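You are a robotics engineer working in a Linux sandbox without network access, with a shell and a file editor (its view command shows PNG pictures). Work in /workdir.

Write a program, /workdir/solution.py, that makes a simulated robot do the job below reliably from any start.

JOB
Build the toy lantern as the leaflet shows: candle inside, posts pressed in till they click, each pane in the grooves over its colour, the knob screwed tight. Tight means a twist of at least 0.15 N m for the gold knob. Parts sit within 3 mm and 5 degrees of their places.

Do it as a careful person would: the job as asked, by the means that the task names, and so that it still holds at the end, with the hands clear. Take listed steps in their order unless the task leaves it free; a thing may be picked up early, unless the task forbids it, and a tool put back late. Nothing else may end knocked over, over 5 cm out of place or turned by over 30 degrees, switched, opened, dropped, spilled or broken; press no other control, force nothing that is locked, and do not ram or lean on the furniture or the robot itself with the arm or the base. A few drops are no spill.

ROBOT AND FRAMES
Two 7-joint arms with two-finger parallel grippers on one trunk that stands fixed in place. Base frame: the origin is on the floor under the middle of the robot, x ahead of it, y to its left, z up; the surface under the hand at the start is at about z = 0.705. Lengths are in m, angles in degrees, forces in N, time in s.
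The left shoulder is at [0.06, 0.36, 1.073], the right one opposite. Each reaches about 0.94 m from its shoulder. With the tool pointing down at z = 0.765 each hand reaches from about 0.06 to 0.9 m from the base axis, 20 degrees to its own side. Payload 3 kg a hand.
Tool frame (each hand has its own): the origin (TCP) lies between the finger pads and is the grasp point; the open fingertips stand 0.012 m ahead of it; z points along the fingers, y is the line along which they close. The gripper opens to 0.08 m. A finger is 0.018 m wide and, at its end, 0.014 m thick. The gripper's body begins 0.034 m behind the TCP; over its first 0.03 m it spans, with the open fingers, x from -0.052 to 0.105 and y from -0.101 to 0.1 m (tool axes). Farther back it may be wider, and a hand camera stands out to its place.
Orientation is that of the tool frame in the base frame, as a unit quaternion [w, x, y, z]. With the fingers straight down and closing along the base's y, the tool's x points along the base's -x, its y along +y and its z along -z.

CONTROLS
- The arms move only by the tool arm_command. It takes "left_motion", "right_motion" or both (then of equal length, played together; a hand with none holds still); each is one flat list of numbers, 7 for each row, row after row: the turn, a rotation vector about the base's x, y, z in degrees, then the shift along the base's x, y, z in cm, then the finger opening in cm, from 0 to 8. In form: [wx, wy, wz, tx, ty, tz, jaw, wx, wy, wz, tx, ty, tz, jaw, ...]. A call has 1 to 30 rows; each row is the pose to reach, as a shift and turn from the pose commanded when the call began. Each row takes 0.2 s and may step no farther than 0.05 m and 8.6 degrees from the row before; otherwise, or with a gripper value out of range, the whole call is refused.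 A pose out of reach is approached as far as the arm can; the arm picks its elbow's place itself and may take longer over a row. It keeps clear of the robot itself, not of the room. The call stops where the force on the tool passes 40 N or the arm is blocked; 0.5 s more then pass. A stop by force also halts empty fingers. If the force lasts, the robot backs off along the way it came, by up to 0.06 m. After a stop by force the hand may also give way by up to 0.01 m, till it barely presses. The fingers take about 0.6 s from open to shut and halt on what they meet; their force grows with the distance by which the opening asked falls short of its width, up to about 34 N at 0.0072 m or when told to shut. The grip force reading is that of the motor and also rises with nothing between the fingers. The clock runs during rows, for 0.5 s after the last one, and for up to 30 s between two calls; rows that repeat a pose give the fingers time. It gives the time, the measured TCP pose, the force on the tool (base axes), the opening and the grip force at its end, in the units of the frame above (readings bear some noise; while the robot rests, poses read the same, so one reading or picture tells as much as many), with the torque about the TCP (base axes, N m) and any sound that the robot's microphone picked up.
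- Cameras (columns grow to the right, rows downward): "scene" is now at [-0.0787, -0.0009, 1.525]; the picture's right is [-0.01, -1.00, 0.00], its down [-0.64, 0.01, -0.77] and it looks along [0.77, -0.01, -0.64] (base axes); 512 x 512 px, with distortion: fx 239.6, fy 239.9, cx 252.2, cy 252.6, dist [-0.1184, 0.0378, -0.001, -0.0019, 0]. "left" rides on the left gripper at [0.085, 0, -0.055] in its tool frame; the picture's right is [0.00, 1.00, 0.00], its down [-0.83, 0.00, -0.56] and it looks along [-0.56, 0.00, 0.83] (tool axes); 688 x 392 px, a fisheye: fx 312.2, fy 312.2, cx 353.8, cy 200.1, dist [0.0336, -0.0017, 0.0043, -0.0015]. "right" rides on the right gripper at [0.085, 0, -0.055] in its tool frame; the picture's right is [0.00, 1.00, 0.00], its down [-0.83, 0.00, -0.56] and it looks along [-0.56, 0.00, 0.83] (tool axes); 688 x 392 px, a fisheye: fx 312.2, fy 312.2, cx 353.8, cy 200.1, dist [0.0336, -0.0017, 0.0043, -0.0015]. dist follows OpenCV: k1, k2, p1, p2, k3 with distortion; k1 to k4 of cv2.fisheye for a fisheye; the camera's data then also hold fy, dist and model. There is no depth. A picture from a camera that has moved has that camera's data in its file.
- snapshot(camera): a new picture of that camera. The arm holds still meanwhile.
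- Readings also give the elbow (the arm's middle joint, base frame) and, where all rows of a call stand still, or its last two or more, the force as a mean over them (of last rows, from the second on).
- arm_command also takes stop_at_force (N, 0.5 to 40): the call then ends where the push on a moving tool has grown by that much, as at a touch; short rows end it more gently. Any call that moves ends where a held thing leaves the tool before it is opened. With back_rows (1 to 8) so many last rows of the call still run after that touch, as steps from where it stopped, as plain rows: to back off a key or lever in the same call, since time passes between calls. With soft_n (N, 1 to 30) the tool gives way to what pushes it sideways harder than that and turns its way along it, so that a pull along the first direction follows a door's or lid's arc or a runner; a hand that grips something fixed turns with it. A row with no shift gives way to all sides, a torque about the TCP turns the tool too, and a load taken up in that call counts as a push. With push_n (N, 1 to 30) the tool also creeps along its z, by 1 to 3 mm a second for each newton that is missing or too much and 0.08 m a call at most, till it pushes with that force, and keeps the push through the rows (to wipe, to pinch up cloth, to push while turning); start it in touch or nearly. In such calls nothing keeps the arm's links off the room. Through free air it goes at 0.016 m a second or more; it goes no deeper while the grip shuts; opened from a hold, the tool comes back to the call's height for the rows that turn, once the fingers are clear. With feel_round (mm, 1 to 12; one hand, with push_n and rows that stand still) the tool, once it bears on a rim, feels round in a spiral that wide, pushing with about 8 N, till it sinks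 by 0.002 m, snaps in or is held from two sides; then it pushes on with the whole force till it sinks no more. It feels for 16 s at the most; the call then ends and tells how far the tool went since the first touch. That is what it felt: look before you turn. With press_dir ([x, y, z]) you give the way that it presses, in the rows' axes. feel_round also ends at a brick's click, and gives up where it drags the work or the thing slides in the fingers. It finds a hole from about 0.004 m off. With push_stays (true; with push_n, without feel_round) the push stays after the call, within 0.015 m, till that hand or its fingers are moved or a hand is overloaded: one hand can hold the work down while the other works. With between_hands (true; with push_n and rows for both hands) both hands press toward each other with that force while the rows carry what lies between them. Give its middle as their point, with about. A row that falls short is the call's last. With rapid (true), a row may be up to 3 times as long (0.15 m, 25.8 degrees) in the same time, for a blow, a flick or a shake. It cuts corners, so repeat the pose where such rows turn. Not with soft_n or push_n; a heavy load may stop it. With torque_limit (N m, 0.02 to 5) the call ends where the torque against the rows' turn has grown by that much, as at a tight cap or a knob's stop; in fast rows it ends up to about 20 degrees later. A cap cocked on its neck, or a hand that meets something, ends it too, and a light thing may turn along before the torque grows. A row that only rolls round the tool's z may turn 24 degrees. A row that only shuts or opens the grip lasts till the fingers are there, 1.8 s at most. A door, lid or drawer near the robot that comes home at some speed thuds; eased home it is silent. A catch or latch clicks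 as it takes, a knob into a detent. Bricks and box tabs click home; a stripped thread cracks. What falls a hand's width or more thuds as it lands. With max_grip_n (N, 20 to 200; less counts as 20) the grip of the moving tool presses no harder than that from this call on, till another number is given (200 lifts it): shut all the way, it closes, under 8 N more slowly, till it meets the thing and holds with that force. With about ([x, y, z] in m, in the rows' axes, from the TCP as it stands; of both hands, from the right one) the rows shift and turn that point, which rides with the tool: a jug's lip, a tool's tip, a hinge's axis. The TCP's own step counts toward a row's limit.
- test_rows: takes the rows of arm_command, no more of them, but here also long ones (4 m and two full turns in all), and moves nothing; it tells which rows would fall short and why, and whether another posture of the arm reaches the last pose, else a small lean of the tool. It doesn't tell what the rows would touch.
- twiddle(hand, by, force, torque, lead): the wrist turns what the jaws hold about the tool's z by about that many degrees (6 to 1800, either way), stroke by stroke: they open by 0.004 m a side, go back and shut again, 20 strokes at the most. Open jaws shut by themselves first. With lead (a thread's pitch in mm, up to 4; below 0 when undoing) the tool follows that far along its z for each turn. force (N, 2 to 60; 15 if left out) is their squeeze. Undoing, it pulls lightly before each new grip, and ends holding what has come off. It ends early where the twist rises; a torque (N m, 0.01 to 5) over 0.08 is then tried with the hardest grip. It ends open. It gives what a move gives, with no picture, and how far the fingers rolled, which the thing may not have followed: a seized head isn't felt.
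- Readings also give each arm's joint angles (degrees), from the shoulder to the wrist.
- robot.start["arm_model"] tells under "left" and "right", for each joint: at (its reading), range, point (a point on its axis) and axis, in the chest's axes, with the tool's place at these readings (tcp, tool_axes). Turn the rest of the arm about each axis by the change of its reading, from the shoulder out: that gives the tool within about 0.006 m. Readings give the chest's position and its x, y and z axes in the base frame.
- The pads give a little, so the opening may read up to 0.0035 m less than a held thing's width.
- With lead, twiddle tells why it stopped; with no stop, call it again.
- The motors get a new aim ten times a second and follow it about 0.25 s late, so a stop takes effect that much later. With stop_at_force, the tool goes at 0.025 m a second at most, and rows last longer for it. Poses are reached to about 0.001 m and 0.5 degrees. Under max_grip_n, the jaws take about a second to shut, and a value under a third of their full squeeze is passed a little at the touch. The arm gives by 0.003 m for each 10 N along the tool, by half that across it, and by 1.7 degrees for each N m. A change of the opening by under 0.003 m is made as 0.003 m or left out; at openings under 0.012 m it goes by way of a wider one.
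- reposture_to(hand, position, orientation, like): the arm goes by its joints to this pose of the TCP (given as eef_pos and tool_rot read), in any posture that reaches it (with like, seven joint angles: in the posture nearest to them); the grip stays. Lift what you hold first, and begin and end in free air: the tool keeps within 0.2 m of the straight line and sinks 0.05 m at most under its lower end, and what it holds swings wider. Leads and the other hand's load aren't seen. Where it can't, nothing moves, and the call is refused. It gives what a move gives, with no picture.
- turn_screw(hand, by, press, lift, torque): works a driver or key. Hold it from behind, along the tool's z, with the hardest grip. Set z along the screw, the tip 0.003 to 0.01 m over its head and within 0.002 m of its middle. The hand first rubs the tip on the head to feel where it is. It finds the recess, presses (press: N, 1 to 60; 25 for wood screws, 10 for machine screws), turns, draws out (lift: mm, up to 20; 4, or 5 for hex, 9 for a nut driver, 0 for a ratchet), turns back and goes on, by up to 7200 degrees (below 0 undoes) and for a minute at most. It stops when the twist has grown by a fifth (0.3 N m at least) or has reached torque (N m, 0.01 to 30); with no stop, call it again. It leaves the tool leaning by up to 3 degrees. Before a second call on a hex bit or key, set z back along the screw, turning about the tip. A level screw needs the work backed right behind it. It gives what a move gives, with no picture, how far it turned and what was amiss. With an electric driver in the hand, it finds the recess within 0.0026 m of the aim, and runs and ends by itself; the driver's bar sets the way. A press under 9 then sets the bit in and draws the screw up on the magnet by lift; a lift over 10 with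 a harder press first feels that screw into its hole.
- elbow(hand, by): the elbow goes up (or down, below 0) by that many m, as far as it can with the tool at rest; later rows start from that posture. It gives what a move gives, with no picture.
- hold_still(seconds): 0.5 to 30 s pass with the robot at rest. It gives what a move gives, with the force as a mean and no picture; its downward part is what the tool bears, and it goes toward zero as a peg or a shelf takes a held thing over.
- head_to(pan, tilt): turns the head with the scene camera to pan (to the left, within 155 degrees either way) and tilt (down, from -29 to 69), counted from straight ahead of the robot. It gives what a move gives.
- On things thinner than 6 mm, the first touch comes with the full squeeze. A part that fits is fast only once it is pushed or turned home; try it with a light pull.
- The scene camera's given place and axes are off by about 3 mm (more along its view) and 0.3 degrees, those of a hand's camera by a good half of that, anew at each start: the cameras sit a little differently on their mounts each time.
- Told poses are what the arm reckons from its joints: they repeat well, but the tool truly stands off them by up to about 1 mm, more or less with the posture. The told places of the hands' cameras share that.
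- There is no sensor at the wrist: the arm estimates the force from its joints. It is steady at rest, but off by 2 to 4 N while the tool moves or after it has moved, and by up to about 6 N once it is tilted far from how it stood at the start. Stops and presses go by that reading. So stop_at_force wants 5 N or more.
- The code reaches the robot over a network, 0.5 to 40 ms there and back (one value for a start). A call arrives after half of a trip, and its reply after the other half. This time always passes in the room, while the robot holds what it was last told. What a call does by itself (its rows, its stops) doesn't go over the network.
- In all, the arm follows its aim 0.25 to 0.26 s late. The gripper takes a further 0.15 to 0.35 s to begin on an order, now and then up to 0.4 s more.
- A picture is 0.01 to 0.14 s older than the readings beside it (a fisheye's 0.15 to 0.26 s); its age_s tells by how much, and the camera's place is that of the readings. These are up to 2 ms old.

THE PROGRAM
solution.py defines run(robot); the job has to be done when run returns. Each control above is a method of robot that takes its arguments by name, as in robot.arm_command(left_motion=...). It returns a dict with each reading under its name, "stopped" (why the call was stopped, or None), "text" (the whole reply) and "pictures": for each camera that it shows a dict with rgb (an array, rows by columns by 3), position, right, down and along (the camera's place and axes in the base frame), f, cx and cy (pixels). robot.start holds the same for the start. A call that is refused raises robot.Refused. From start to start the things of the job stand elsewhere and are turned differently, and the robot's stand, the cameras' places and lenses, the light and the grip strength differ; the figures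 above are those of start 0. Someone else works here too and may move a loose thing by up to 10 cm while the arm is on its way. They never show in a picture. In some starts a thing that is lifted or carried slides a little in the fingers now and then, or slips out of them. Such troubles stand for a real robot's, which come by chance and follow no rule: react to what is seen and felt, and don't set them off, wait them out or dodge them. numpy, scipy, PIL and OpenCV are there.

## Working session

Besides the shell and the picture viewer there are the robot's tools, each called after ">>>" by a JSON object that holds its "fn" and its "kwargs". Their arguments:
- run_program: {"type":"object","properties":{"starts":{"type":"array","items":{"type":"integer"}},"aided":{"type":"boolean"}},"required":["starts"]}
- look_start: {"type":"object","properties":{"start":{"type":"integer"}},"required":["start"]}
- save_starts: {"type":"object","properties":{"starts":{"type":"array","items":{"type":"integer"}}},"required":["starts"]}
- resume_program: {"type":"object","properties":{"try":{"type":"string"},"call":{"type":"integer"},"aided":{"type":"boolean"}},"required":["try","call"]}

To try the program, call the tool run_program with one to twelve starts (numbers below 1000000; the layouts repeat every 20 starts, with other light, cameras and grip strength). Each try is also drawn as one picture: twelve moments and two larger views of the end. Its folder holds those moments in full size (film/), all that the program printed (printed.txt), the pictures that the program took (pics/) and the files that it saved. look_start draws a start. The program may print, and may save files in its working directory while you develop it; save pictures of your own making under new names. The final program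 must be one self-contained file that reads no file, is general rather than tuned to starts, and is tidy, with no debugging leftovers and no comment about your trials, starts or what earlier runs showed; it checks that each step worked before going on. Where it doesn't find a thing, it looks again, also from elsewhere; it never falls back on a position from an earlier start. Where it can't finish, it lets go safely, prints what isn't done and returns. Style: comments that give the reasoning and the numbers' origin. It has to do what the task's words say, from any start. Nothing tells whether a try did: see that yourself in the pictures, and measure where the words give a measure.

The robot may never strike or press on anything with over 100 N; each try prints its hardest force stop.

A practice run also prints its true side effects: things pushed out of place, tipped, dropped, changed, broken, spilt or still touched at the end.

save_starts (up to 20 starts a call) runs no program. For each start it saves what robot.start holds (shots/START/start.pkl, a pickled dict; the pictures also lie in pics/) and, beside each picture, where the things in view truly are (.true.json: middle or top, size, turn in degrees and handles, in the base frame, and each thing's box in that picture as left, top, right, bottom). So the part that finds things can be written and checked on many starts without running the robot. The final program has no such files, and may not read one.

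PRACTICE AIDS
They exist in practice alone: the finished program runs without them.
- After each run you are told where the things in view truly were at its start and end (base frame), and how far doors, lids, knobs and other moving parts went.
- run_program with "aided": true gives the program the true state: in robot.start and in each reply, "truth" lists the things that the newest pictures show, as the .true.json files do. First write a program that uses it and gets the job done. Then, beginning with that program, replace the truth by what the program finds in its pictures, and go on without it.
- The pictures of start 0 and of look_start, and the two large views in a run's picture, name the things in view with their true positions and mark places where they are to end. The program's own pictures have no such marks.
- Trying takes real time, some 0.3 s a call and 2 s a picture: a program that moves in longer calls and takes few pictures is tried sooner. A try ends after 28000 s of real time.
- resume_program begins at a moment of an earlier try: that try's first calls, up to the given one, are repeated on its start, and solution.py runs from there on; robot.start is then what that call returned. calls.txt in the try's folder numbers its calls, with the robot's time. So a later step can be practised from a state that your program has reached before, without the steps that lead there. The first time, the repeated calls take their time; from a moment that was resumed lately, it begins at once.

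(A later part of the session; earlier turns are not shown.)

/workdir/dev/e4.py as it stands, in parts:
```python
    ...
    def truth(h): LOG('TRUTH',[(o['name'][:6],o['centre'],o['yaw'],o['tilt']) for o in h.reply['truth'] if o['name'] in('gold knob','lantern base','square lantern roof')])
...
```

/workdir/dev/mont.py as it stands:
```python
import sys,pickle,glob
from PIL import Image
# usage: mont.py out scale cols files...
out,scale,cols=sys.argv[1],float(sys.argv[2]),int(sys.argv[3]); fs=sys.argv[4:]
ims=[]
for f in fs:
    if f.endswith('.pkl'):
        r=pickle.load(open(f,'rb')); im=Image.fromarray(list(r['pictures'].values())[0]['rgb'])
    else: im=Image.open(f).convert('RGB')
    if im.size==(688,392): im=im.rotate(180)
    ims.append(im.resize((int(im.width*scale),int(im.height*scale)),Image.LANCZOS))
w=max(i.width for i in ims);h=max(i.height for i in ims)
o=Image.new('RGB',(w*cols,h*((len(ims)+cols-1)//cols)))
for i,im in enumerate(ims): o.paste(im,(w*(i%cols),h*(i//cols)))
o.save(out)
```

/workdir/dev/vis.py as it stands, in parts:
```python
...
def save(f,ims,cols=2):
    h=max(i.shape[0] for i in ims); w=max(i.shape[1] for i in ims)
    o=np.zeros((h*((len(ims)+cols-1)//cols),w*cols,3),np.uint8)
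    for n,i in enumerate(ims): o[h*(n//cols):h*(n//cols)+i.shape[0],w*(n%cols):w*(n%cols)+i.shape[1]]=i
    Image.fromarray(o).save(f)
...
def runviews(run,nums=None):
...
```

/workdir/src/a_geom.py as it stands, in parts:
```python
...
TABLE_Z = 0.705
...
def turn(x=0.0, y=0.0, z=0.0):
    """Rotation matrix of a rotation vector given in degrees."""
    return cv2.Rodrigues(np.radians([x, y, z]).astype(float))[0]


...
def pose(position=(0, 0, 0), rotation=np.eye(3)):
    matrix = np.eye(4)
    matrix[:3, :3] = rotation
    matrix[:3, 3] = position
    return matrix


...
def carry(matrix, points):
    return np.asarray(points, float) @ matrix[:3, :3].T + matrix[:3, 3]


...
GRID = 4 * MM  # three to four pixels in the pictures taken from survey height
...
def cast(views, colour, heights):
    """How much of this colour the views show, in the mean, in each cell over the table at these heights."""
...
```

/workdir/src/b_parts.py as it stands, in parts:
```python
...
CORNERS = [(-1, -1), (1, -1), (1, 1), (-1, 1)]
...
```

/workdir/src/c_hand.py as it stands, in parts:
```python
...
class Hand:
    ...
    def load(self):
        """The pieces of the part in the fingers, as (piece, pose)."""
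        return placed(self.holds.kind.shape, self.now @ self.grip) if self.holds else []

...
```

```bash
cd /workdir
grep -n "^>\|^<\|reach\|limit\|DROP\|blocked" runs/031_start249/log.txt | cut -c1-330 | tail -60
```

```text
149:> survey 
159:> find_lantern 
160:< find_lantern True [491.2 24.0 728.5 0.0 0.0 -22.6]
161:> find_parts 
162:< find_parts True candle[391.5 86.9 721.8 0.6 0.1 9.0]FALLEN post[555.6 199.9 725.8 0.0 0.0 -90.3] post[556.1 259.9 725.9 0.0 0.0 -90.3] post[556.6 380.3 725.8 0.0 0.0 -90.3] post[556.3 319.4 726.1 0.0 0.0 -90.3] yellow pane[521.9 -200.7 710.2 0.0 0.8 89.4] red pane[579.1 -201.4 709.7 0.0 2.6 88.9] red pane[461.4 -199.8 710.
163:> drag_clear candle
164:> sight right candle
174:< sight True 
178:> survey 
187:> find_lantern 
188:< find_lantern True [491.1 24.1 728.4 0.0 0.0 -22.5]
189:> find_parts 
190:< find_parts True candle[373.1 56.3 722.4 1.5 0.3 9.9]FALLEN post[555.6 259.5 726.1 0.0 0.0 -90.2] post[556.0 379.4 726.1 0.0 0.0 89.8] post[555.5 199.6 725.9 0.0 0.0 89.8] post[555.4 319.5 726.0 0.0 0.0 -90.0] red pane[581.3 -202.3 710.3 0.0 1.1 89.7] yellow pane[519.2 -200.8 709.7 0.0 2.8 89.6] red pane[462.4 -200.4 710.0 
191:> drag_clear candle
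192:> sight right candle
201:< sight True 
205:> survey 
215:> find_lantern 
216:< find_lantern True [491.3 24.0 728.3 0.0 0.0 -22.5]
217:> find_parts 
218:< find_parts True candle[392.9 85.1 722.2 0.3 0.1 9.6]FALLEN post[556.7 380.0 726.1 0.0 0.0 89.7] post[555.8 199.4 726.2 0.0 0.0 89.7] post[556.1 319.7 725.9 0.0 0.0 -90.2] post[556.4 259.6 726.0 0.0 0.0 89.8] red pane[581.1 -202.0 710.1 0.0 1.3 89.4] yellow pane[519.8 -200.7 710.0 0.0 2.1 89.7] yellow pane[400.9 -200.0 710.
219:> drag_clear candle
220:> sight right candle
230:< sight True 
234:> survey 
244:> find_lantern 
245:< find_lantern True [491.3 24.0 728.4 0.0 0.0 -22.5]
246:> find_parts 
247:< find_parts True candle[373.2 55.6 720.9 -0.6 -0.1 10.0]FALLEN post[555.6 200.0 725.7 0.0 0.0 -90.5] post[557.1 380.9 725.8 0.0 0.0 -90.5] post[556.2 259.9 725.9 0.0 0.0 89.6] post[556.3 319.2 726.0 0.0 0.0 -90.4] yellow pane[521.9 -200.6 710.1 0.0 0.8 89.2] red pane[579.1 -201.9 709.5 0.0 2.7 89.0] red pane[461.4 -199.8 71
248:> sight right candle
254:    c228 t586 r [364.4 31.6 833.6 33.4 -6.1 109.4] F -0.5 -0.4 -0.4 Tz 0.08 w 46.0  ['right hand out of reach, approached as far as the arm can: row 14 (row 14: joint 3, 6 at its end (1 is at the shoulder); short by 0.006 m and 1.0 degrees)'] 
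255:> drag_clear candle
256:> sight right candle
257:    c229 t588 r [371.7 35.4 880.3 12.1 -7.8 81.8] F -1.4 0.1 1.1 Tz 0.06 w 0.0  ['right hand out of reach, approached as far as the arm can: row 8 (row 8: joint 6, 7 at its end (1 is at the shoulder); short by 0.002 m and 4.0 degrees)'] 
258:    c230 t589 r [371.6 35.1 878.9 11.9 -7.8 81.3] F -1.0 0.1 0.1 Tz 0.13 w 0.0  ['right hand out of reach, approached as far as the arm can: row 1 (row 1: joint 6, 7 at its end (1 is at the shoulder); short by 0.002 m and 5.0 degrees)'] 
259:> drag_clear candle
260:> sight left candle
261:    c231 t590 r [373.2 22.4 881.2 11.2 -8.3 79.5] F -1.2 0.5 0.9 Tz 0.0 w 0.0  ['right hand out of reach, approached as far as the arm can: row 1 (row 1: joint 6, 7 at its end (1 is at the shoulder); short by 0.021 m and 4.0 degrees)'] 
262:    c232 t591 r [374.8 10.4 884.4 10.9 -8.6 77.7] F -0.8 0.0 1.2 Tz -0.07 w 0.0  ['right hand out of reach, approached as far as the arm can: row 1 (row 1: joint 6, 7 at its end (1 is at the shoulder); short by 0.022 m and 4.0 degrees)'] 
263:    c233 t594 l [390.4 103.9 902.6 2.3 1.8 -54.2] F 2.3 0.5 -0.5 Tz 0.1 w 0.0  ['left hand out of reach, approached as far as the arm can: row 10 (row 10: the arm would meet the other arm; short by 0.032 m and 5.0 degrees)'] 
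264:    c234 t594 l [390.6 104.1 902.6 2.3 1.7 -54.0] F 2.3 0.3 -0.5 Tz 0.1 w 0.0  ['left hand out of reach, approached as far as the arm can: row 1 (row 1: the arm would meet the other arm; short by 0.034 m and 6.0 degrees)'] 
265:> drag_clear candle
266:> sight left candle
267:    c235 t595 r [376.1 0.0 886.0 10.0 -8.9 75.7] F -0.4 -1.5 0.4 Tz 0.1 w 0.0  ['right hand out of reach, approached as far as the arm can: row 1 (row 1: joint 6, 7 at its end (1 is at the shoulder); short by 0.022 m and 4.0 degrees)'] 
268:    c236 t596 r [378.5 -12.0 887.3 9.6 -9.3 74.0] F -1.8 -0.5 0.5 Tz 0.06 w 0.0  ['right hand out of reach, approached as far as the arm can: row 1 (row 1: joint 6, 7 at its end (1 is at the shoulder); short by 0.023 m and 4.0 degrees)'] 
269:    c237 t597 l [386.3 77.5 888.7 -1.1 1.7 -48.2] F -3.9 22.7 9.9 Tz -1.87 w 0.0  ['left hand out of reach, approached as far as the arm can: row 2 (row 2: the arm would meet the other arm; short by 0.014 m and 4.0 degrees)'] 
270:    c238 t598 l [386.5 77.3 888.5 -1.4 1.7 -48.5] F -5.0 22.3 10.0 Tz -1.79 w 0.0  ['left hand out of reach, approached as far as the arm can: row 1 (row 1: the arm would meet the other arm; short by 0.02 m and 7.0 degrees)'] 
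271:> drag_clear candle
272:> sight right candle
274:    c240 t602 r [378.0 -10.9 887.1 9.4 -9.4 73.1] F -0.7 0.8 -0.1 Tz -0.01 w 0.0  ['right hand out of reach, approached as far as the arm can: row 1 (row 1: joint 6, 7 at its end (1 is at the shoulder); short by 0.007 m and 5.0 degrees)'] 
275:    c241 t603 r [377.3 -10.9 885.5 9.2 -9.6 72.0] F 0.7 0.8 1.6 Tz 0.07 w 0.0  ['right hand out of reach, approached as far as the arm can: row 1 (row 1: joint 6, 7 at its end (1 is at the shoulder); short by 0.007 m and 5.0 degrees)'] 
276:> drag_clear candle
277:> sight left candle
278:    c242 t604 r [379.1 -22.9 887.4 9.1 -9.9 70.6] F -0.6 0.2 0.7 Tz 0.12 w 0.0  ['right hand out of reach, approached as far as the arm can: row 1 (row 1: joint 6, 7 at its end (1 is at the shoulder); short by 0.022 m and 4.0 degrees)'] 
279:    c243 t605 r [381.3 -33.7 889.1 8.7 -9.7 68.8] F -1.7 -0.7 0.8 Tz 0.09 w 0.0  ['right hand out of reach, approached as far as the arm can: row 1 (row 1: joint 6, 7 at its end (1 is at the shoulder); short by 0.021 m and 4.0 degrees)'] 
280:    c244 t608 l [390.8 96.6 895.4 -2.1 2.2 -2.8] F 1.5 -0.3 -1.4 Tz -0.21 w 0.0 row 11 (right hand): the force on the tool passed its limit at 66 N (the readings are from after the stop) (hand on the other arm) ['left hand out of reach, approached as far as the arm can: row 11 (row 11: the arm would meet the other arm; short
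281:    c245 t609 l [390.2 82.3 889.0 -1.9 1.8 -2.6] F 2.1 2.4 -2.4 Tz -0.12 w 0.0 row 3 (right hand): the force on the tool passed its limit at 63 N (the readings are from after the stop) (hand on the other arm)  
282:> clear_away
284:    c247 t612 r [392.2 -116.4 893.1 4.6 -9.6 59.8] F -0.9 1.0 0.4 Tz -0.01 w 0.0  ['right hand out of reach, approached as far as the arm can: row 2 (row 2: joint 6, 7 at its end (1 is at the shoulder); short by 0.011 m and 2.0 degrees)'] 
285:    c248 t613 r [393.0 -121.1 894.1 4.6 -9.7 59.4] F -1.2 0.2 -0.1 Tz 0.07 w 0.0  ['right hand out of reach, approached as far as the arm can: row 1 (row 1: joint 6, 7 at its end (1 is at the shoulder); short by 0.025 m and 5.0 degrees)'] 
```

```bash
cd /workdir && grep -c "out of reach" runs/02[89]*/log.txt runs/031*/log.txt runs/027*/log.txt | tr '\n' ' '; echo; grep -h -B1 "out of reach" runs/02[789]*/log.txt runs/031_start2{40,43,46,52,57}/log.txt | sed 's/ hand out of reach, approached as far as the arm can//; s/(1 is at the shoulder)//; s/F .* Tz [-0-9.]*//' | cut -c1-200 | head -70
```

```text
runs/028_start301/log.txt:0 runs/028_start302/log.txt:14 runs/028_start304/log.txt:0 runs/028_start306/log.txt:0 runs/028_start307/log.txt:0 runs/028_start309/log.txt:0 runs/028_start311/log.txt:0 runs/028_start312/log.txt:0 runs/028_start313/log.txt:0 runs/028_start314/log.txt:0 runs/029_start320/log.txt:0 runs/029_start323/log.txt:0 runs/029_start325/log.txt:0 runs/029_start328/log.txt:0 runs/029_start330/log.txt:0 runs/029_start335/log.txt:0 runs/029_start336/log.txt:0 runs/029_start337/log.txt:0 runs/029_start338/log.txt:0 runs/029_start339/log.txt:0 runs/031_start240/log.txt:0 runs/031_start243/log.txt:1 runs/031_start246/log.txt:0 runs/031_start249/log.txt:18 runs/031_start252/log.txt:3 runs/031_start257/log.txt:0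 runs/027_start220/log.txt:0 runs/027_start222/log.txt:0 runs/027_start225/log.txt:0 runs/027_start228/log.txt:4 
   fit sight [118] [761.9 16.1 670.1 -7.2 16.1 90.1] d [-0.1 0.0 -0.1 0.0 -0.0 -0.1] 0.84
    c387 t746 l [765.6 44.7 891.2 -7.2 12.5 -75.1]  w 22.2  ['left: row 4 (row 4: the arm is stretched; short by 0.006 m and 3.0 degrees)'] 
--
   fit sight [119] [782.6 49.9 680.7 8.2 10.0 98.6] d [0.0 -0.1 -0.0 -0.1 -0.0 0.1] 0.98
    c391 t756 r [745.4 -4.3 896.9 4.0 11.8 75.6]  w 22.2  ['right: row 5 (row 5: the arm is stretched; short by 0.01 m and 4.0 degrees)'] 
--
   fit sight [120] [784.2 38.6 675.3 1.5 11.3 95.9] d [-0.0 -0.0 -0.0 0.0 -0.0 -0.0] 0.76
    c395 t764 l [755.7 45.4 890.3 8.7 8.0 77.1]  w 22.2  ['left: row 3 (row 3: the arm is stretched; short by 0.014 m and 6.0 degrees)'] 
--
   fit sight [121] [789.3 26.3 675.1 -0.6 8.0 94.4] d [-0.0 -0.0 -0.0 -0.0 0.0 -0.0] 0.80
    c399 t773 r [739.2 -1.5 892.6 -2.9 9.8 -63.8]  w 22.2  ['right: row 3 (row 3: the arm is stretched; short by 0.012 m and 4.0 degrees)'] 
--
> survey 
    c318 t559 r [461.5 -161.2 1019.9 1.3 14.9 -1.7]  w 79.5  ['right: row 8 (row 8: the arm would meet the other arm; short by 0.037 m and 0.0 degrees)'] 
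    c319 t560 r [461.2 -161.5 1020.4 1.4 14.9 -1.8]  w 79.5  ['right: row 1 (row 1: the arm would meet the other arm; short by 0.021 m and 1.0 degrees)'] 
    c320 t561 r [484.6 -157.8 1019.0 1.6 14.2 -2.1]  w 79.5  ['right: row 1 (row 1: the arm would meet the other arm; short by 0.01 m and 0.0 degrees)'] 
    c321 t562 r [484.8 -157.2 1018.7 1.6 14.1 -1.9]  w 79.5  ['right: row 1 (row 1: the arm would meet the other arm; short by 0.036 m and 1.0 degrees)'] 
    c322 t563 r [484.8 -157.2 1018.7 1.6 14.1 -1.9]  w 79.5  ['right: row 1 (row 1: the arm would meet the other arm; short by 0.04 m and 0.0 degrees)'] 
    c323 t564 r [484.8 -157.2 1018.7 1.6 14.1 -1.9]  w 79.5  ['right: row 1 (row 1: the arm would meet the other arm; short by 0.04 m and 0.0 degrees)'] 
--
> survey 
    c326 t570 r [438.2 -178.8 1020.2 -1.2 15.6 1.2]  w 79.5  ['right: row 7 (row 7: the arm would meet the other arm; short by 0.03 m and 0.0 degrees)'] 
    c327 t570 r [438.2 -178.9 1020.2 -1.1 15.6 1.0]  w 79.5  ['right: row 1 (row 1: the arm would meet the other arm; short by 0.037 m and 0.0 degrees)'] 
    c328 t571 r [440.4 -177.1 1020.1 -1.1 15.6 1.0]  w 79.5  ['right: row 1 (row 1: the arm would meet the other arm; short by 0.033 m and 0.0 degrees)'] 
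    c329 t572 r [440.4 -177.3 1020.2 -1.1 15.6 1.0]  w 79.5  ['right: row 1 (row 1: the arm would meet the other arm; short by 0.035 m and 0.0 degrees)'] 
--
> survey 
    c334 t579 r [462.2 -166.0 1020.0 0.1 15.2 -0.5]  w 79.5  ['right: row 4 (row 4: the arm would meet the other arm; short by 0.036 m and 0.0 degrees)'] 
    c335 t580 r [462.2 -166.5 1020.0 0.1 15.2 -0.6]  w 79.5  ['right: row 1 (row 1: the arm would meet the other arm; short by 0.035 m and 0.0 degrees)'] 
    c336 t580 r [463.2 -165.8 1019.9 0.1 15.2 -0.6]  w 79.5  ['right: row 1 (row 1: the arm would meet the other arm; short by 0.034 m and 0.0 degrees)'] 
    c337 t581 r [464.5 -165.0 1020.0 0.1 15.2 -0.6]  w 79.5  ['right: row 1 (row 1: the arm would meet the other arm; short by 0.034 m and 0.0 degrees)'] 
--
    c293 t601 r [642.9 133.4 887.9 -20.2 -2.8 81.2]  w 28.1   
    c294 t605 r [643.0 133.6 818.8 -20.0 -2.7 81.2]  w 28.1  ['right: row 15 (row 15: the arm is stretched; short by 0.005 m and 0.0 degrees)'] 
--
   fit sight [81] [750.7 141.5 730.7 -88.3 48.4 167.0] d [-0.0 0.0 0.0 -0.0 0.1 -0.1] 0.66
    c251 t522 l [758.0 152.3 795.7 1.3 20.7 72.8]  w 27.7  ['left: row 1 (row 1: the arm is stretched; short by 0.003 m and 1.0 degrees)'] 
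--
   fit sight [135] [734.8 132.3 760.3 -84.4 49.8 171.2] d [-0.1 0.0 0.0 0.1 0.1 -0.0] 0.68
    c382 t872 l [743.6 143.3 819.9 -35.3 29.2 80.9]  w 27.6  ['left: row 1 (row 1: the arm is stretched; short by 0.007 m and 5.0 degrees)'] 
--
   fit sight [136] [718.0 129.9 746.1 -46.5 101.2 134.9] d [-0.0 -0.0 -0.0 -0.1 -0.0 0.3] 0.86
    c386 t882 r [693.4 150.5 914.7 -19.3 -19.4 69.3]  w 28.2  ['right: row 6 (row 6: the arm is stretched; short by 0.014 m and 3.0 degrees)'] 
```

```bash
cd /workdir && python3 - <<'E'
import pickle,json
s=pickle.load(open('shots/0/start.pkl','rb'))
print(s.keys())
m=s['arm_model']
print(json.dumps(m,default=lambda o:list(o))[:2600])
E
grep -rn "test_rows" dev/*.py | head -5; grep -rl "every row is in reach" runs/*/printed.txt runs/*/log.txt 2>/dev/null | head
```

```text
dict_keys(['stopped', 'text', 't', 'left_eef_pos', 'left_tool_rot', 'left_ft_force', 'left_torque', 'left_grip_width', 'left_grip_force', 'left_joint angles', 'left_elbow', 'right_eef_pos', 'right_tool_rot', 'right_ft_force', 'right_torque', 'right_grip_width', 'right_grip_force', 'right_joint angles', 'right_elbow', 'chest position', 'chest axes', 'head pan, tilt', 'pictures', 'arm_model'])
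{"left": {"at": [8.74, -1.46, 4.43, 129.78, 0.13, 51.7, 13.06], "range": [[-164.0, 164.0], [-99.0, 99.0], [-164.0, 164.0], [6.0, 174.0], [-164.0, 164.0], [-33.0, 179.0], [-209.0, 119.0]], "point": [[0.06, 0.36, 0.0], [0.06, 0.36, 0.0], [0.0521, 0.3612, 0.3159], [0.1324, 0.3424, 0.318], [0.4756, 0.2624, 0.1446], [0.4756, 0.2624, 0.1446], [0.5612, 0.2425, 0.0375]], "axis": [[0.0, 0.0, -1.0], [0.152, 0.9884, 0.0], [0.0251, -0.0039, -0.9997], [0.2279, 0.9737, 0.002], [-0.7641, 0.1776, 0.6201], [0.2265, 0.974, 0.0002], [0.0004, -0.0003, 1.0]], "slides": [false, false, false, false, false, false, false], "tcp": [0.5612, 0.2426, -0.0625], "tool_axes": [[-1.0, 0.0006, 0.0004], [0.0006, 1.0, 0.0003], [-0.0004, 0.0003, -1.0]]}, "right": {"at": [13.41, 8.42, 6.07, 122.82, -1.17, 48.84, 20.22], "range": [[-164.0, 164.0], [-99.0, 99.0], [-164.0, 164.0], [6.0, 174.0], [-164.0, 164.0], [-33.0, 179.0], [-209.0, 119.0]], "point": [[0.06, -0.36, 0.0], [0.06, -0.36, 0.0], [0.105, -0.3493, 0.3126], [0.1819, -0.322, 0.3006], [0.5047, -0.205, 0.1098], [0.5047, -0.205, 0.1098], [0.5872, -0.1747, 0.0027]], "axis": [[0.0, 0.0, 1.0], [-0.2319, 0.9727, 0.0], [0.1424, 0.034, 0.9892], [-0.3324, 0.943, 0.0155], [0.7063, 0.2598, -0.6586], [-0.3451, 0.9386, 0.0001], [-0.0005, -0.0001, -1.0]], "slides": [false, false, false, false, false, false, false], "tcp": [0.5872, -0.1747, -0.0973], "tool_axes": [[-1.0, 0.0005, 0.0005], [0.0005, 1.0, -0.0001], [-0.0005, -0.0001, -1.0]]}}
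dev/e6.py:9:        try: r=robot.test_rows(**{h.name+'_motion':[round(float(v),4) for v in rows]})
runs/019_start43/log.txt
```

```bash
cd /workdir && grep -v "^   fit\|^   refine" runs/031_start243/log.txt | sed 's/ hand out of reach, approached as far as the arm can//; s/(1 is at the shoulder)//; s/Tz [-0-9.]*//' | awk '/out of|row [0-9]+ \(row/{f=1} f' | cut -c1-170 | head -40; grep -A3 "every row" runs/019_start43/log.txt | cut -c1-400 | head -12; sed -n 1,20p dev/e6.py
```

```text
    c294 t605 r [643.0 133.6 818.8 -20.0 -2.7 81.2] F 1.5 -0.5 -0.4  w 28.1  ['right: row 15 (row 15: the arm is stretched; short by 0.005 m and 0.0 degrees)'] 
> sight right post
    c295 t606 l [460.4 464.4 1020.1 0.3 14.8 0.2] F 0.0 -0.5 0.0  w 28.1   
    c296 t609 r [615.7 144.8 888.7 -6.5 -1.1 47.7] F 1.1 -2.7 1.2  w 28.1   
    c298 t611 r [650.1 154.5 889.2 -4.3 -3.1 83.1] F 1.3 -0.8 1.6  w 28.1   
    c299 t614 r [648.9 154.1 814.6 -4.4 -3.1 83.1] F 1.1 -1.2 1.7  w 28.1   
    c300 t618 r [648.8 154.7 755.6 -3.9 -3.4 83.0] F 0.8 0.6 2.9  w 28.1   
< sight True 
> grip right post
    c302 t619 r [651.6 154.6 750.7 -0.6 -1.2 84.2] F 0.6 0.4 3.7  w 28.1   
    c303 t620 r [652.6 154.2 748.1 -0.7 -1.4 84.0] F 0.6 -1.8 1.0  w 28.1 row 3 (right hand): TOUCH  
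    c304 t620 r [652.6 154.9 748.6 -0.7 -0.8 84.5] F 0.9 -2.0 0.3  w 28.1   
    c305 t621 r [651.8 154.6 754.8 -0.7 -0.8 84.5] F 1.8 -1.7 0.4  w 28.1   
< grip False 
> survey 
    c306 t626 r [420.0 39.9 1020.2 0.0 15.1 -0.1] F 0.8 -2.6 1.8  w 79.9   
    c308 t628 r [619.9 39.6 1020.0 0.0 15.1 -0.1] F 0.0 -0.6 1.0  w 79.9   
    c310 t631 r [620.8 -259.7 1020.3 0.0 15.1 -0.1] F 1.1 -2.0 3.1  w 79.9   
    c312 t633 r [420.5 -260.5 1020.6 -0.0 15.1 0.2] F 0.7 -0.4 1.0  w 79.9   
    c314 t634 r [460.4 -419.9 1019.9 0.1 15.2 0.0] F 1.0 -1.1 0.4  w 79.9   
    c315 t639 l [419.5 -39.1 1020.0 0.0 15.2 0.0] F 0.0 0.1 0.0  w 79.9   
    c317 t641 l [619.6 -39.6 1019.8 0.2 14.8 -0.1] F -0.2 1.1 0.3  w 79.9   
    c319 t644 l [619.8 259.0 1020.6 0.0 14.8 -0.2] F 1.4 -0.2 -0.5  w 79.9   
    c321 t646 l [419.5 259.7 1020.3 -0.1 15.3 -0.3] F 0.5 -0.1 0.3  w 79.9   
> find_lantern 
< find_lantern True [504.7 67.6 728.8 0.0 0.0 5.3]
> find_parts 
< find_parts True post[647.8 111.4 714.0 -0.8 -1.4 174.0]FALLEN red pane[529.8 -160.0 709.9 0.0 1.8 90.0] yellow pane[350.3 -159.5 709.9 -0.0 1.5 90.2] yellow pane[472.9 
> sight right post
    c323 t678 l [459.1 462.6 1020.3 -0.0 15.3 0.4] F 0.5 0.2 -0.2  w 79.9   
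    c324 t683 r [633.0 144.2 882.6 -1.3 -0.8 48.9] F 2.2 -0.6 1.2  w 28.4   
    c326 t684 r [653.2 155.0 883.0 -0.7 -1.4 84.3] F 1.9 -0.5 1.0  w 28.4   
    c327 t688 r [653.1 155.3 806.3 -0.2 -1.4 84.6] F 1.7 -1.3 0.1  w 28.4   
    c328 t692 r [651.3 155.2 747.7 -0.4 -1.8 84.2] F 1.3 -2.2 -0.1  w 28.4   
< sight True 
> grip right post
    c330 t693 r [652.2 154.7 743.1 0.0 -1.4 84.7] F 0.7 -2.2 1.4  w 28.4   
    c331 t694 r [652.6 154.6 741.0 -0.3 -1.5 84.5] F 2.4 -1.2 1.2  w 28.4 row 3 (right hand): TOUCH  
    c332 t694 r [651.8 154.8 741.9 -0.2 -1.4 84.5] F 2.5 -1.5 0.2  w 28.4   
    c333 t695 r [651.6 154.4 746.8 -0.2 -1.4 84.5] F 2.7 -1.9 -0.9  w 28.4   
L 0 15 {'stopped': None, 'every row is in reach': '', 'pictures': {}} || every row is in reach
L 0 -15 {'stopped': None, 'left hand would fall short': "row 1, 2 (row 1: the arm would meet the robot's body; short by 0.003 m and 11.0 degrees; another posture of the arm reaches the last pose)", 'pictures' || left hand would fall short: row 1, 2 (row 1: the arm would meet the robot's body; short by 0.003 m and 11.0 degrees; another posture of the arm reaches the last pose)
L 0 30 {'stopped': None, 'every row is in reach': '', 'pictures': {}} || every row is in reach
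L 0 -30 {'stopped': None, 'left hand would fall short': "row 1, 2 (row 1: the arm would meet the robot's body; short by 0.004 m and 26.0 degrees; no clear posture reaches the last pose from here; it does with || left hand would fall short: row 1, 2 (row 1: the arm would meet the robot's body; short by 0.004 m and 26.0 degrees; no clear posture reaches the last pose from here; it does with the tool
L -90 15 {'stopped': None, 'left hand would fall short': "row 2 (row 2: the arm would meet the robot's body; short by 0.179 m and 0.0 degrees; another posture of the arm reaches the last pose)", 'pictures': {} || left hand would fall short: row 2 (row 2: the arm would meet the robot's body; short by 0.179 m and 0.0 degrees; another posture of the arm reaches the last pose)
L -90 -15 {'stopped': None, 'left hand would fall short': "row 1, 2 (row 1: the arm would meet the robot's body; short by 0.004 m and 75.0 degrees; another posture of the arm reaches the last pose)", 'pictures' || left hand would fall short: row 1, 2 (row 1: the arm would meet the robot's body; short by 0.004 m and 75.0 degrees; another posture of the arm reaches the last pose)
--
grid 0.24 -0.1 {'stopped': None, 'every row is in reach': '', 'pictures': {}} || every row is in reach
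grid 0.24 0 {'stopped': None, 'every row is in reach': '', 'pictures': {}} || every row is in reach
grid 0.24 0.1 {'stopped': None, 'every row is in reach': '', 'pictures': {}} || every row is in reach
grid 0.24 0.2 {'stopped': None, 'left hand would fall short': "row 2, 3, 4 (row 2: the arm would meet the robot's body; short by 0.069 m and 0.0 degrees; another posture of the arm reaches the last pose)", 'picture || left hand would fall short: row 2, 3, 4 (row 2: the arm would meet the robot's body; short by 0.069 m and 0.0 degrees; another posture of the arm reaches the last pose)
grid 0.24 0.3 {'stopped': None, 'left hand would fall short': 'row 1, 2, 3, 4 (row 1: joint 2, 4 at its end (1 is at the shoulder); short by 0.019 m and 1.0 degrees; no clear posture reaches the last pose from here || left hand would fall short: row 1, 2, 3, 4 (row 1: joint 2, 4 at its end (1 is at the shoulder); short by 0.019 m and 1.0 degrees; no clear posture reaches the last pose from here; i
def run(robot):
    L,R=Hand(robot,'left'),Hand(robot,'right')
    L.jaw=0.045; R.jaw=0.04
    def test(h,*poses):
        rows=[]
        for each in poses:
            rows += [*turn_of(each[:3, :3] @ h.now[:3, :3].T), *(100 * (each[:3, 3] - h.now[:3, 3])), 100 * h.jaw]
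        t0=_time.time()
        try: r=robot.test_rows(**{h.name+'_motion':[round(float(v),4) for v in rows]})
        except robot.Refused as e: return 'REFUSED '+str(e)
        return str({k:v for k,v in r.items() if k not in ('text',)})[:200]+' || '+r['text'].replace('\n',' / ')
    LOG(L.reply['text'])
    p=np.array([0.2882,0.226,0.719])
    for yaw,lean in ((0,0),(-90,0),(-170,0),(60,0),(0,15),(0,-15),(0,30),(0,-30),(-90,15),(-90,-15)):
        T=tool_at(p,yaw,lean)
        LOG('L',yaw,lean,test(L,at_height(T,.96),T))
    T=tool_at(p,0)
    LOG('L via',test(L,shifted(at_height(T,.96),[.08,0,0]),shifted(at_height(T,.80),[.08,0,0]),at_height(T,.80),T))
    for yaw,lean in ((0,0),(90,0),(0,-15)):
        T=tool_at(p,yaw,lean)
```

View /workdir/runs/031_start243/film.png

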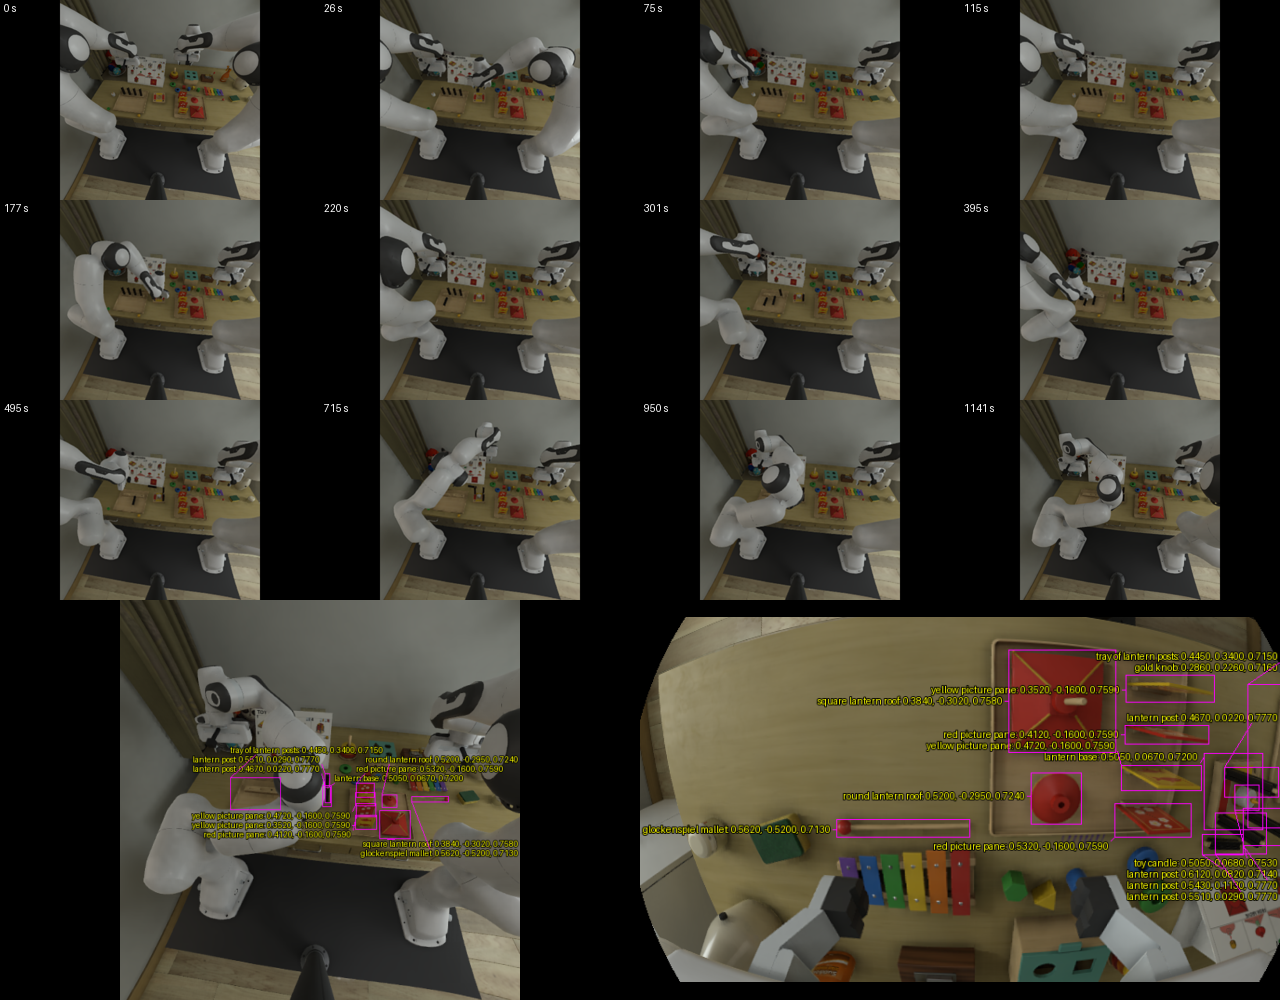

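```bash
cd /workdir && python3 - <<'E'
import json,glob,numpy as np
for n in range(20):
    T={}
    for f in glob.glob(f'shots/{n}/pics/*.true.json'):
        d=json.load(open(f))
        for o in (d if isinstance(d,list) else d['things']): T[o['name']]=o
    l,t,p,b=(T.get(k) for k in('lantern leaflet','tray of lantern posts','tray of lantern panes','lantern base'))
    if n==0: print(l); print(t)
    g=lambda o:(np.round(np.array(o['centre'][:2])*1000).astype(int).tolist(),o.get('yaw')) if o else None
    print(n,'leaf',g(l),'posts',g(t),'base',g(b),'panes',g(p), 'rel',np.round((np.array(l['centre'])-t['centre'])*1000)[:2] if l and t else '')
E
```

```text
None
{'name': 'tray of lantern posts', 'centre': [0.584, 0.304, 0.715], 'size': [0.3, 0.27, 0.021], 'yaw': -94.0, 'tilt': 0, 'foot_top_z': [0.705, 0.726], 'box': [263, -19, 562, 210]}
0 leaf None posts ([584, 304], -94.0) base ([659, 52], 100.0) panes ([590, -240], -90.0) rel 
1 leaf None posts ([645, 140], -90.0) base ([699, -130], -23.0) panes ([640, -440], -90.0) rel 
2 leaf ([883, 89], -80.0) posts ([555, 168], -86.0) base ([573, -70], 92.0) panes None rel [328. -79.]
3 leaf None posts ([445, 340], -90.0) base ([503, 67], -175.0) panes None rel 
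4 leaf None posts ([608, 223], -88.0) base ([661, -30], 102.0) panes ([590, -340], -90.0) rel 
5 leaf None posts ([552, 172], -91.0) base ([568, -129], -128.0) panes ([540, -390], -90.0) rel 
6 leaf None posts ([595, 333], -92.0) base ([638, 15], 67.0) panes ([590, -240], -90.0) rel 
7 leaf ([787, 79], -79.0) posts None base ([524, -76], -127.0) panes ([490, -390], -90.0) rel 
8 leaf ([819, 142], -90.0) posts None base ([603, -46], 29.0) panes ([540, -340], -90.0) rel 
9 leaf None posts None base ([490, 24], 158.0) panes None rel 
10 leaf None posts ([589, 284], -88.0) base ([648, 28], -163.0) panes ([590, -290], -90.0) rel 
11 leaf None posts ([545, 190], -90.0) base ([611, -83], -41.0) panes ([540, -390], -90.0) rel 
12 leaf None posts ([642, 234], -94.0) base ([688, -20], 163.0) panes ([640, -340], -90.0) rel 
13 leaf None posts ([645, 290], -90.0) base ([706, -10], 65.0) panes ([640, -290], -90.0) rel 
14 leaf ([859, 68], -88.0) posts None base ([619, -115], 138.0) panes ([540, -390], -90.0) rel 
15 leaf ([799, 87], -100.0) posts ([489, 163], -86.0) base ([505, -109], -35.0) panes None rel [310. -76.]
16 leaf None posts None base ([489, 38], 100.0) panes ([440, -240], -90.0) rel 
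17 leaf None posts ([543, 235], -93.0) base ([606, -69], 123.0) panes ([538, -329], -93.0) rel 
18 leaf ([906, 104], -98.0) posts ([595, 190], -90.0) base ([618, -101], 105.0) panes None rel [311. -86.]
19 leaf None posts ([645, 240], -90.0) base ([716, -75], 7.0) panes ([641, -329], -91.0) rel 
```

```bash
cd /workdir && ls runs/029_start320/pics | head -20 | tr '\n' ' '; python3 dev/mont.py /tmp/m.png 0.9 2 $(ls runs/029_start320/pics/*.png | sed -n '4,11p'); sed -n 1,60p dev/t24.py; sed -n 1,50p dev/vis.py
```

```text
000_left.json 000_left.png 000_right.json 000_right.png 000_scene.json 000_scene.png 004_right.json 004_right.png 006_right.json 006_right.png 009_right.json 009_right.png 011_right.json 011_right.png 014_left.json 014_left.png 016_left.json 016_left.png 018_left.json 018_left.png # first survey offline: errors against truth
exec(open('/workdir/dev/vis.py').read())
import time
TN={'candle':'toy candle','post':'lantern post','red pane':'red picture pane','yellow pane':'yellow picture pane','square roof':'square lantern roof','bead':'green lantern bead','round roof':'round lantern roof','knob':'gold knob'}
for d in [d for a in sys.argv[1:] for d in sorted(glob.glob(f'/workdir/runs/{a}*'))]:
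    V=list(runviews(d,range(1,9)).values()); M={json.loads(l)[1]:json.loads(l)[3] for l in open(d+'/views.txt')}
    [v.set_mount(np.array(M['right' if i<4 else 'left'])) for i,v in enumerate(V)]
    T=[(n,np.array(ce)) for l in open(d+'/truth.txt') for c,t in [json.loads(l)] if c<20 for n,ce,y,tl in t if ce]
    sc=Scene(); t0=time.time(); sc.find_lantern(V); ok=sc.find_parts(V)
    errs=[(round(1000*min([np.linalg.norm(c[:2]-p.place[:2,3]) for n,c in T if n==TN[p.kind.name]] or [9])),p.kind.name) for p in sc.loose]
    print(d[-8:],ok,len(sc.loose),round(time.time()-t0),'s',[e for e in errs if e[0]>3],flush=True)
import sys,glob,pickle,json,os
import numpy as np, cv2
from PIL import Image
G={}
src=''.join(open(f).read() for f in sorted(glob.glob('/workdir/src/*.py')))
exec(compile(src,'src_all','exec'),globals())
def loadpic(f):
    if f.endswith('.pkl'): return list(pickle.load(open(f,'rb'))['pictures'].values())[0]
    p=json.load(open(f[:-4]+'.json')); p['rgb']=np.array(Image.open(f).convert('RGB')); return p
def overlay(view,things,scale=2,crop=True,gain=130,hand=False,pad=25,edges=False,size=None):
    im=np.clip(view.rgb**0.8*gain,0,255).astype(np.uint8)
    P=[]
    for shape,place in things+([([p for p,_ in view.hand[1:]],view.tool)] if hand else []):
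        for pc in shape:
            pts,px,n=outline(view,pc,place,2.0)
            hid=view.hidden(carry(place,pts),[(o,place) for o in shape if o is not pc],pc.colour) if pc.colour!='hand' else np.zeros(len(px),bool)
            P.append((px,hid))
    allp=np.concatenate([p for p,h in P])
    x0,y0,x1,y1=0,0,im.shape[1],im.shape[0]
    if crop:
        x0,y0=np.maximum(allp.min(0)-pad,0).astype(int); x1,y1=np.minimum(allp.max(0)+pad,[x1,y1]).astype(int)
    if size: scale=size/max(x1-x0,y1-y0)
    im=cv2.resize(im[y0:y1,x0:x1],None,fx=scale,fy=scale,interpolation=cv2.INTER_CUBIC)
    for px,hid in P:
        for p,h in zip(px,hid):
            q=((p-[x0,y0]+.5)*scale-.5)
            if abs(q).max()<5000: cv2.circle(im,(int(q[0]*16),int(q[1]*16)),14 if not h else 6,(0,255,255) if not h else (0,0,255),-1,cv2.LINE_AA,4)
    return im[::-1,::-1]
def save(f,ims,cols=2):
    h=max(i.shape[0] for i in ims); w=max(i.shape[1] for i in ims)
    o=np.zeros((h*((len(ims)+cols-1)//cols),w*cols,3),np.uint8)
    for n,i in enumerate(ims): o[h*(n//cols):h*(n//cols)+i.shape[0],w*(n%cols):w*(n%cols)+i.shape[1]]=i
    Image.fromarray(o).save(f)
def p6(T): return np.round(np.r_[T[:3,3]*1000,turn_of(T[:3,:3]@turn(z=-yaw_of(T)))[:2],yaw_of(T)],2)
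np.set_printoptions(suppress=True,linewidth=200)
def runviews(run,nums=None):
    d=glob.glob(f'/workdir/runs/{run}*')[0] if not os.path.isdir(run) else run
    fs=[f for f in sorted(glob.glob(d+'/pics/*.png'),key=lambda f:int(os.path.basename(f).split('_')[0])) if not os.path.basename(f).startswith('000')]
    out={}
    for l,f in zip(open(d+'/views.txt'),fs):
        n,h,w,m=json.loads(l)[:4]
        if nums is None or n in nums: out[n]=View(loadpic(f),w,np.array(m))
    return out
```

View /tmp/m.png

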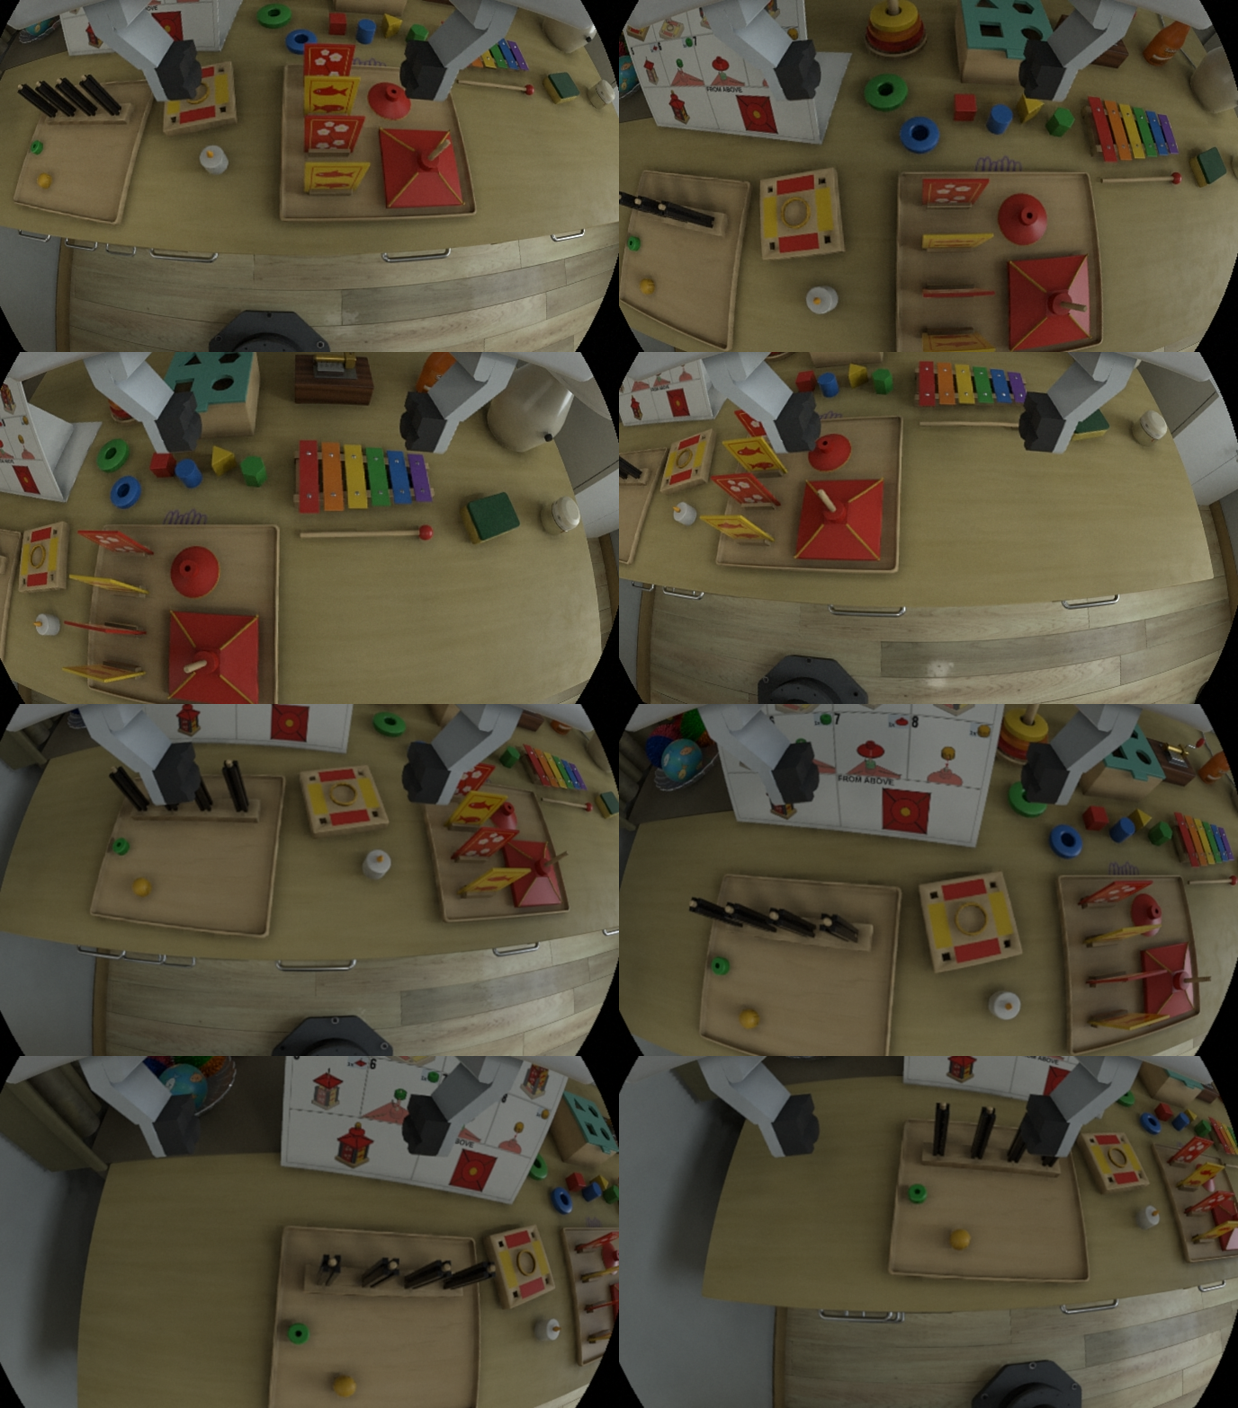

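```bash
cd /workdir && grep -h -A12 '"lantern leaflet"' shots/2/pics/*.true.json | tr -d ' \n' | cut -c1-300; echo; python3 - <<'E'
import json,glob,numpy as np,re
out={}
for d in sorted(glob.glob('runs/02[0-9]_start*')+glob.glob('runs/031*')):
    n=int(d.split('start')[1])%20
    if n in out: continue
    T={}
    try:
        for l in open(d+'/truth.txt'):
            for nm,ce,y,tl in json.loads(l)[1]:
                if ce and nm not in T: T[nm]=(np.array(ce)*1000,y)
    except FileNotFoundError: continue
    if 'lantern leaflet' in T and 'tray of lantern posts' in T:
        (l,ly),(t,ty)=T['lantern leaflet'],T['tray of lantern posts']; a=np.radians(ty+90)
        R=np.array([[np.cos(a),np.sin(a)],[-np.sin(a),np.cos(a)]])
        out[n]=(l[:2],R@(l-t)[:2],ly-ty,(l-T['lantern base'][0])[:2])
for n in sorted(out): print(n,*[np.round(x) for x in out[n]])
E
```

```text
{"time_s":0.0,"things":[{"name":"lanternbase","centre":[0.573,-0.07,0.72],"size":[0.12,0.12,0.03],"yaw":92.0,"tilt":0,"foot_top_z":[0.705,0.735],"box":[105,20,242,146]},{"name":"toycandle","centre":[0.449,-0.179,0.729],"size":[0.036,0.036,0.048],"yaw":127.0,"tilt":0,"foot_top_z":[0.705,0.753],"box":

0 [898. 229.] [318. -53.] -4.0 [239. 177.]
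1 [963.  28.] [ 318. -112.] 10.0 [264. 158.]
2 [883.  89.] [ 322. -102.] 6.0 [310. 159.]
3 [773. 245.] [328. -95.] -5.0 [270. 178.]
4 [879. 135.] [268. -97.] 0.0 [218. 165.]
5 [852.  80.] [302. -87.] 4.0 [284. 209.]
6 [906. 258.] [313. -64.] 6.0 [268. 242.]
7 [787.  79.] [ 292. -111.] 11.0 [263. 155.]
8 [819. 142.] [274. -98.] 0.0 [216. 188.]
9 [762. 169.] [ 267. -121.] 5.0 [272. 145.]
10 [893. 209.] [301. -86.] 10.0 [245. 181.]
11 [843. 114.] [298. -76.] -5.0 [232. 197.]
12 [940. 157.] [303. -56.] 5.0 [252. 177.]
13 [924. 181.] [ 279. -109.] 1.0 [218. 191.]
14 [859.  68.] [323. -59.] 8.0 [240. 183.]
15 [799.  88.] [304. -96.] -14.0 [294. 197.]
16 [746. 261.] [301. -79.] -5.0 [257. 223.]
17 [870. 133.] [332. -85.] 8.0 [264. 202.]
18 [906. 104.] [311. -86.] -8.0 [288. 205.]
19 [961. 154.] [316. -86.] 7.0 [245. 229.]
```

```bash
cd /workdir && cat > dev/t28.py <<'E'
exec(open('/workdir/dev/vis.py').read())
TABLE_CELLS = np.arange(0.20, 1.0, GRID), np.arange(-0.66, 0.70, GRID)
ims=[]
for d in [d for a in sys.argv[1:] for d in sorted(glob.glob(f'/workdir/runs/{a}*'))]:
    V=list(runviews(d,range(1,9)).values())
    hs=TABLE_Z+np.arange(0.03,0.27,0.02)
    c=cast(V,'white',hs)
    c=cv2.blur(c,(5,5))
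    H=((c>0.6)*(hs-TABLE_Z)).max(axis=2)
    im=cv2.applyColorMap((H*1000).astype(np.uint8),cv2.COLORMAP_JET)[...,::-1].copy()
    T={}
    for l in open(d+'/truth.txt'):
        for nm,ce,y,tl in json.loads(l)[1]:
            if ce and nm not in T: T[nm]=(ce,y)
    for nm,s in (('lantern leaflet',(380,10)),('tray of lantern posts',(300,270)),('lantern base',(120,120)),('tray of lantern panes',(300,270))):
        if nm in T:
            ce,y=T[nm]; P=carry(pose(ce,turn(z=y)),[(a*s[0]/2000,b*s[1]/2000,0) for a,b in CORNERS])
            cv2.polylines(im,[((P[:,[1,0]]-[-0.66,0.2])/GRID).round().astype(np.int32)],True,(255,255,255))
    ims.append(im[::-1,::-1])
save('/tmp/m.png',ims,4)
E
python3 dev/t28.py 029 031
```

```text
(no output)
```

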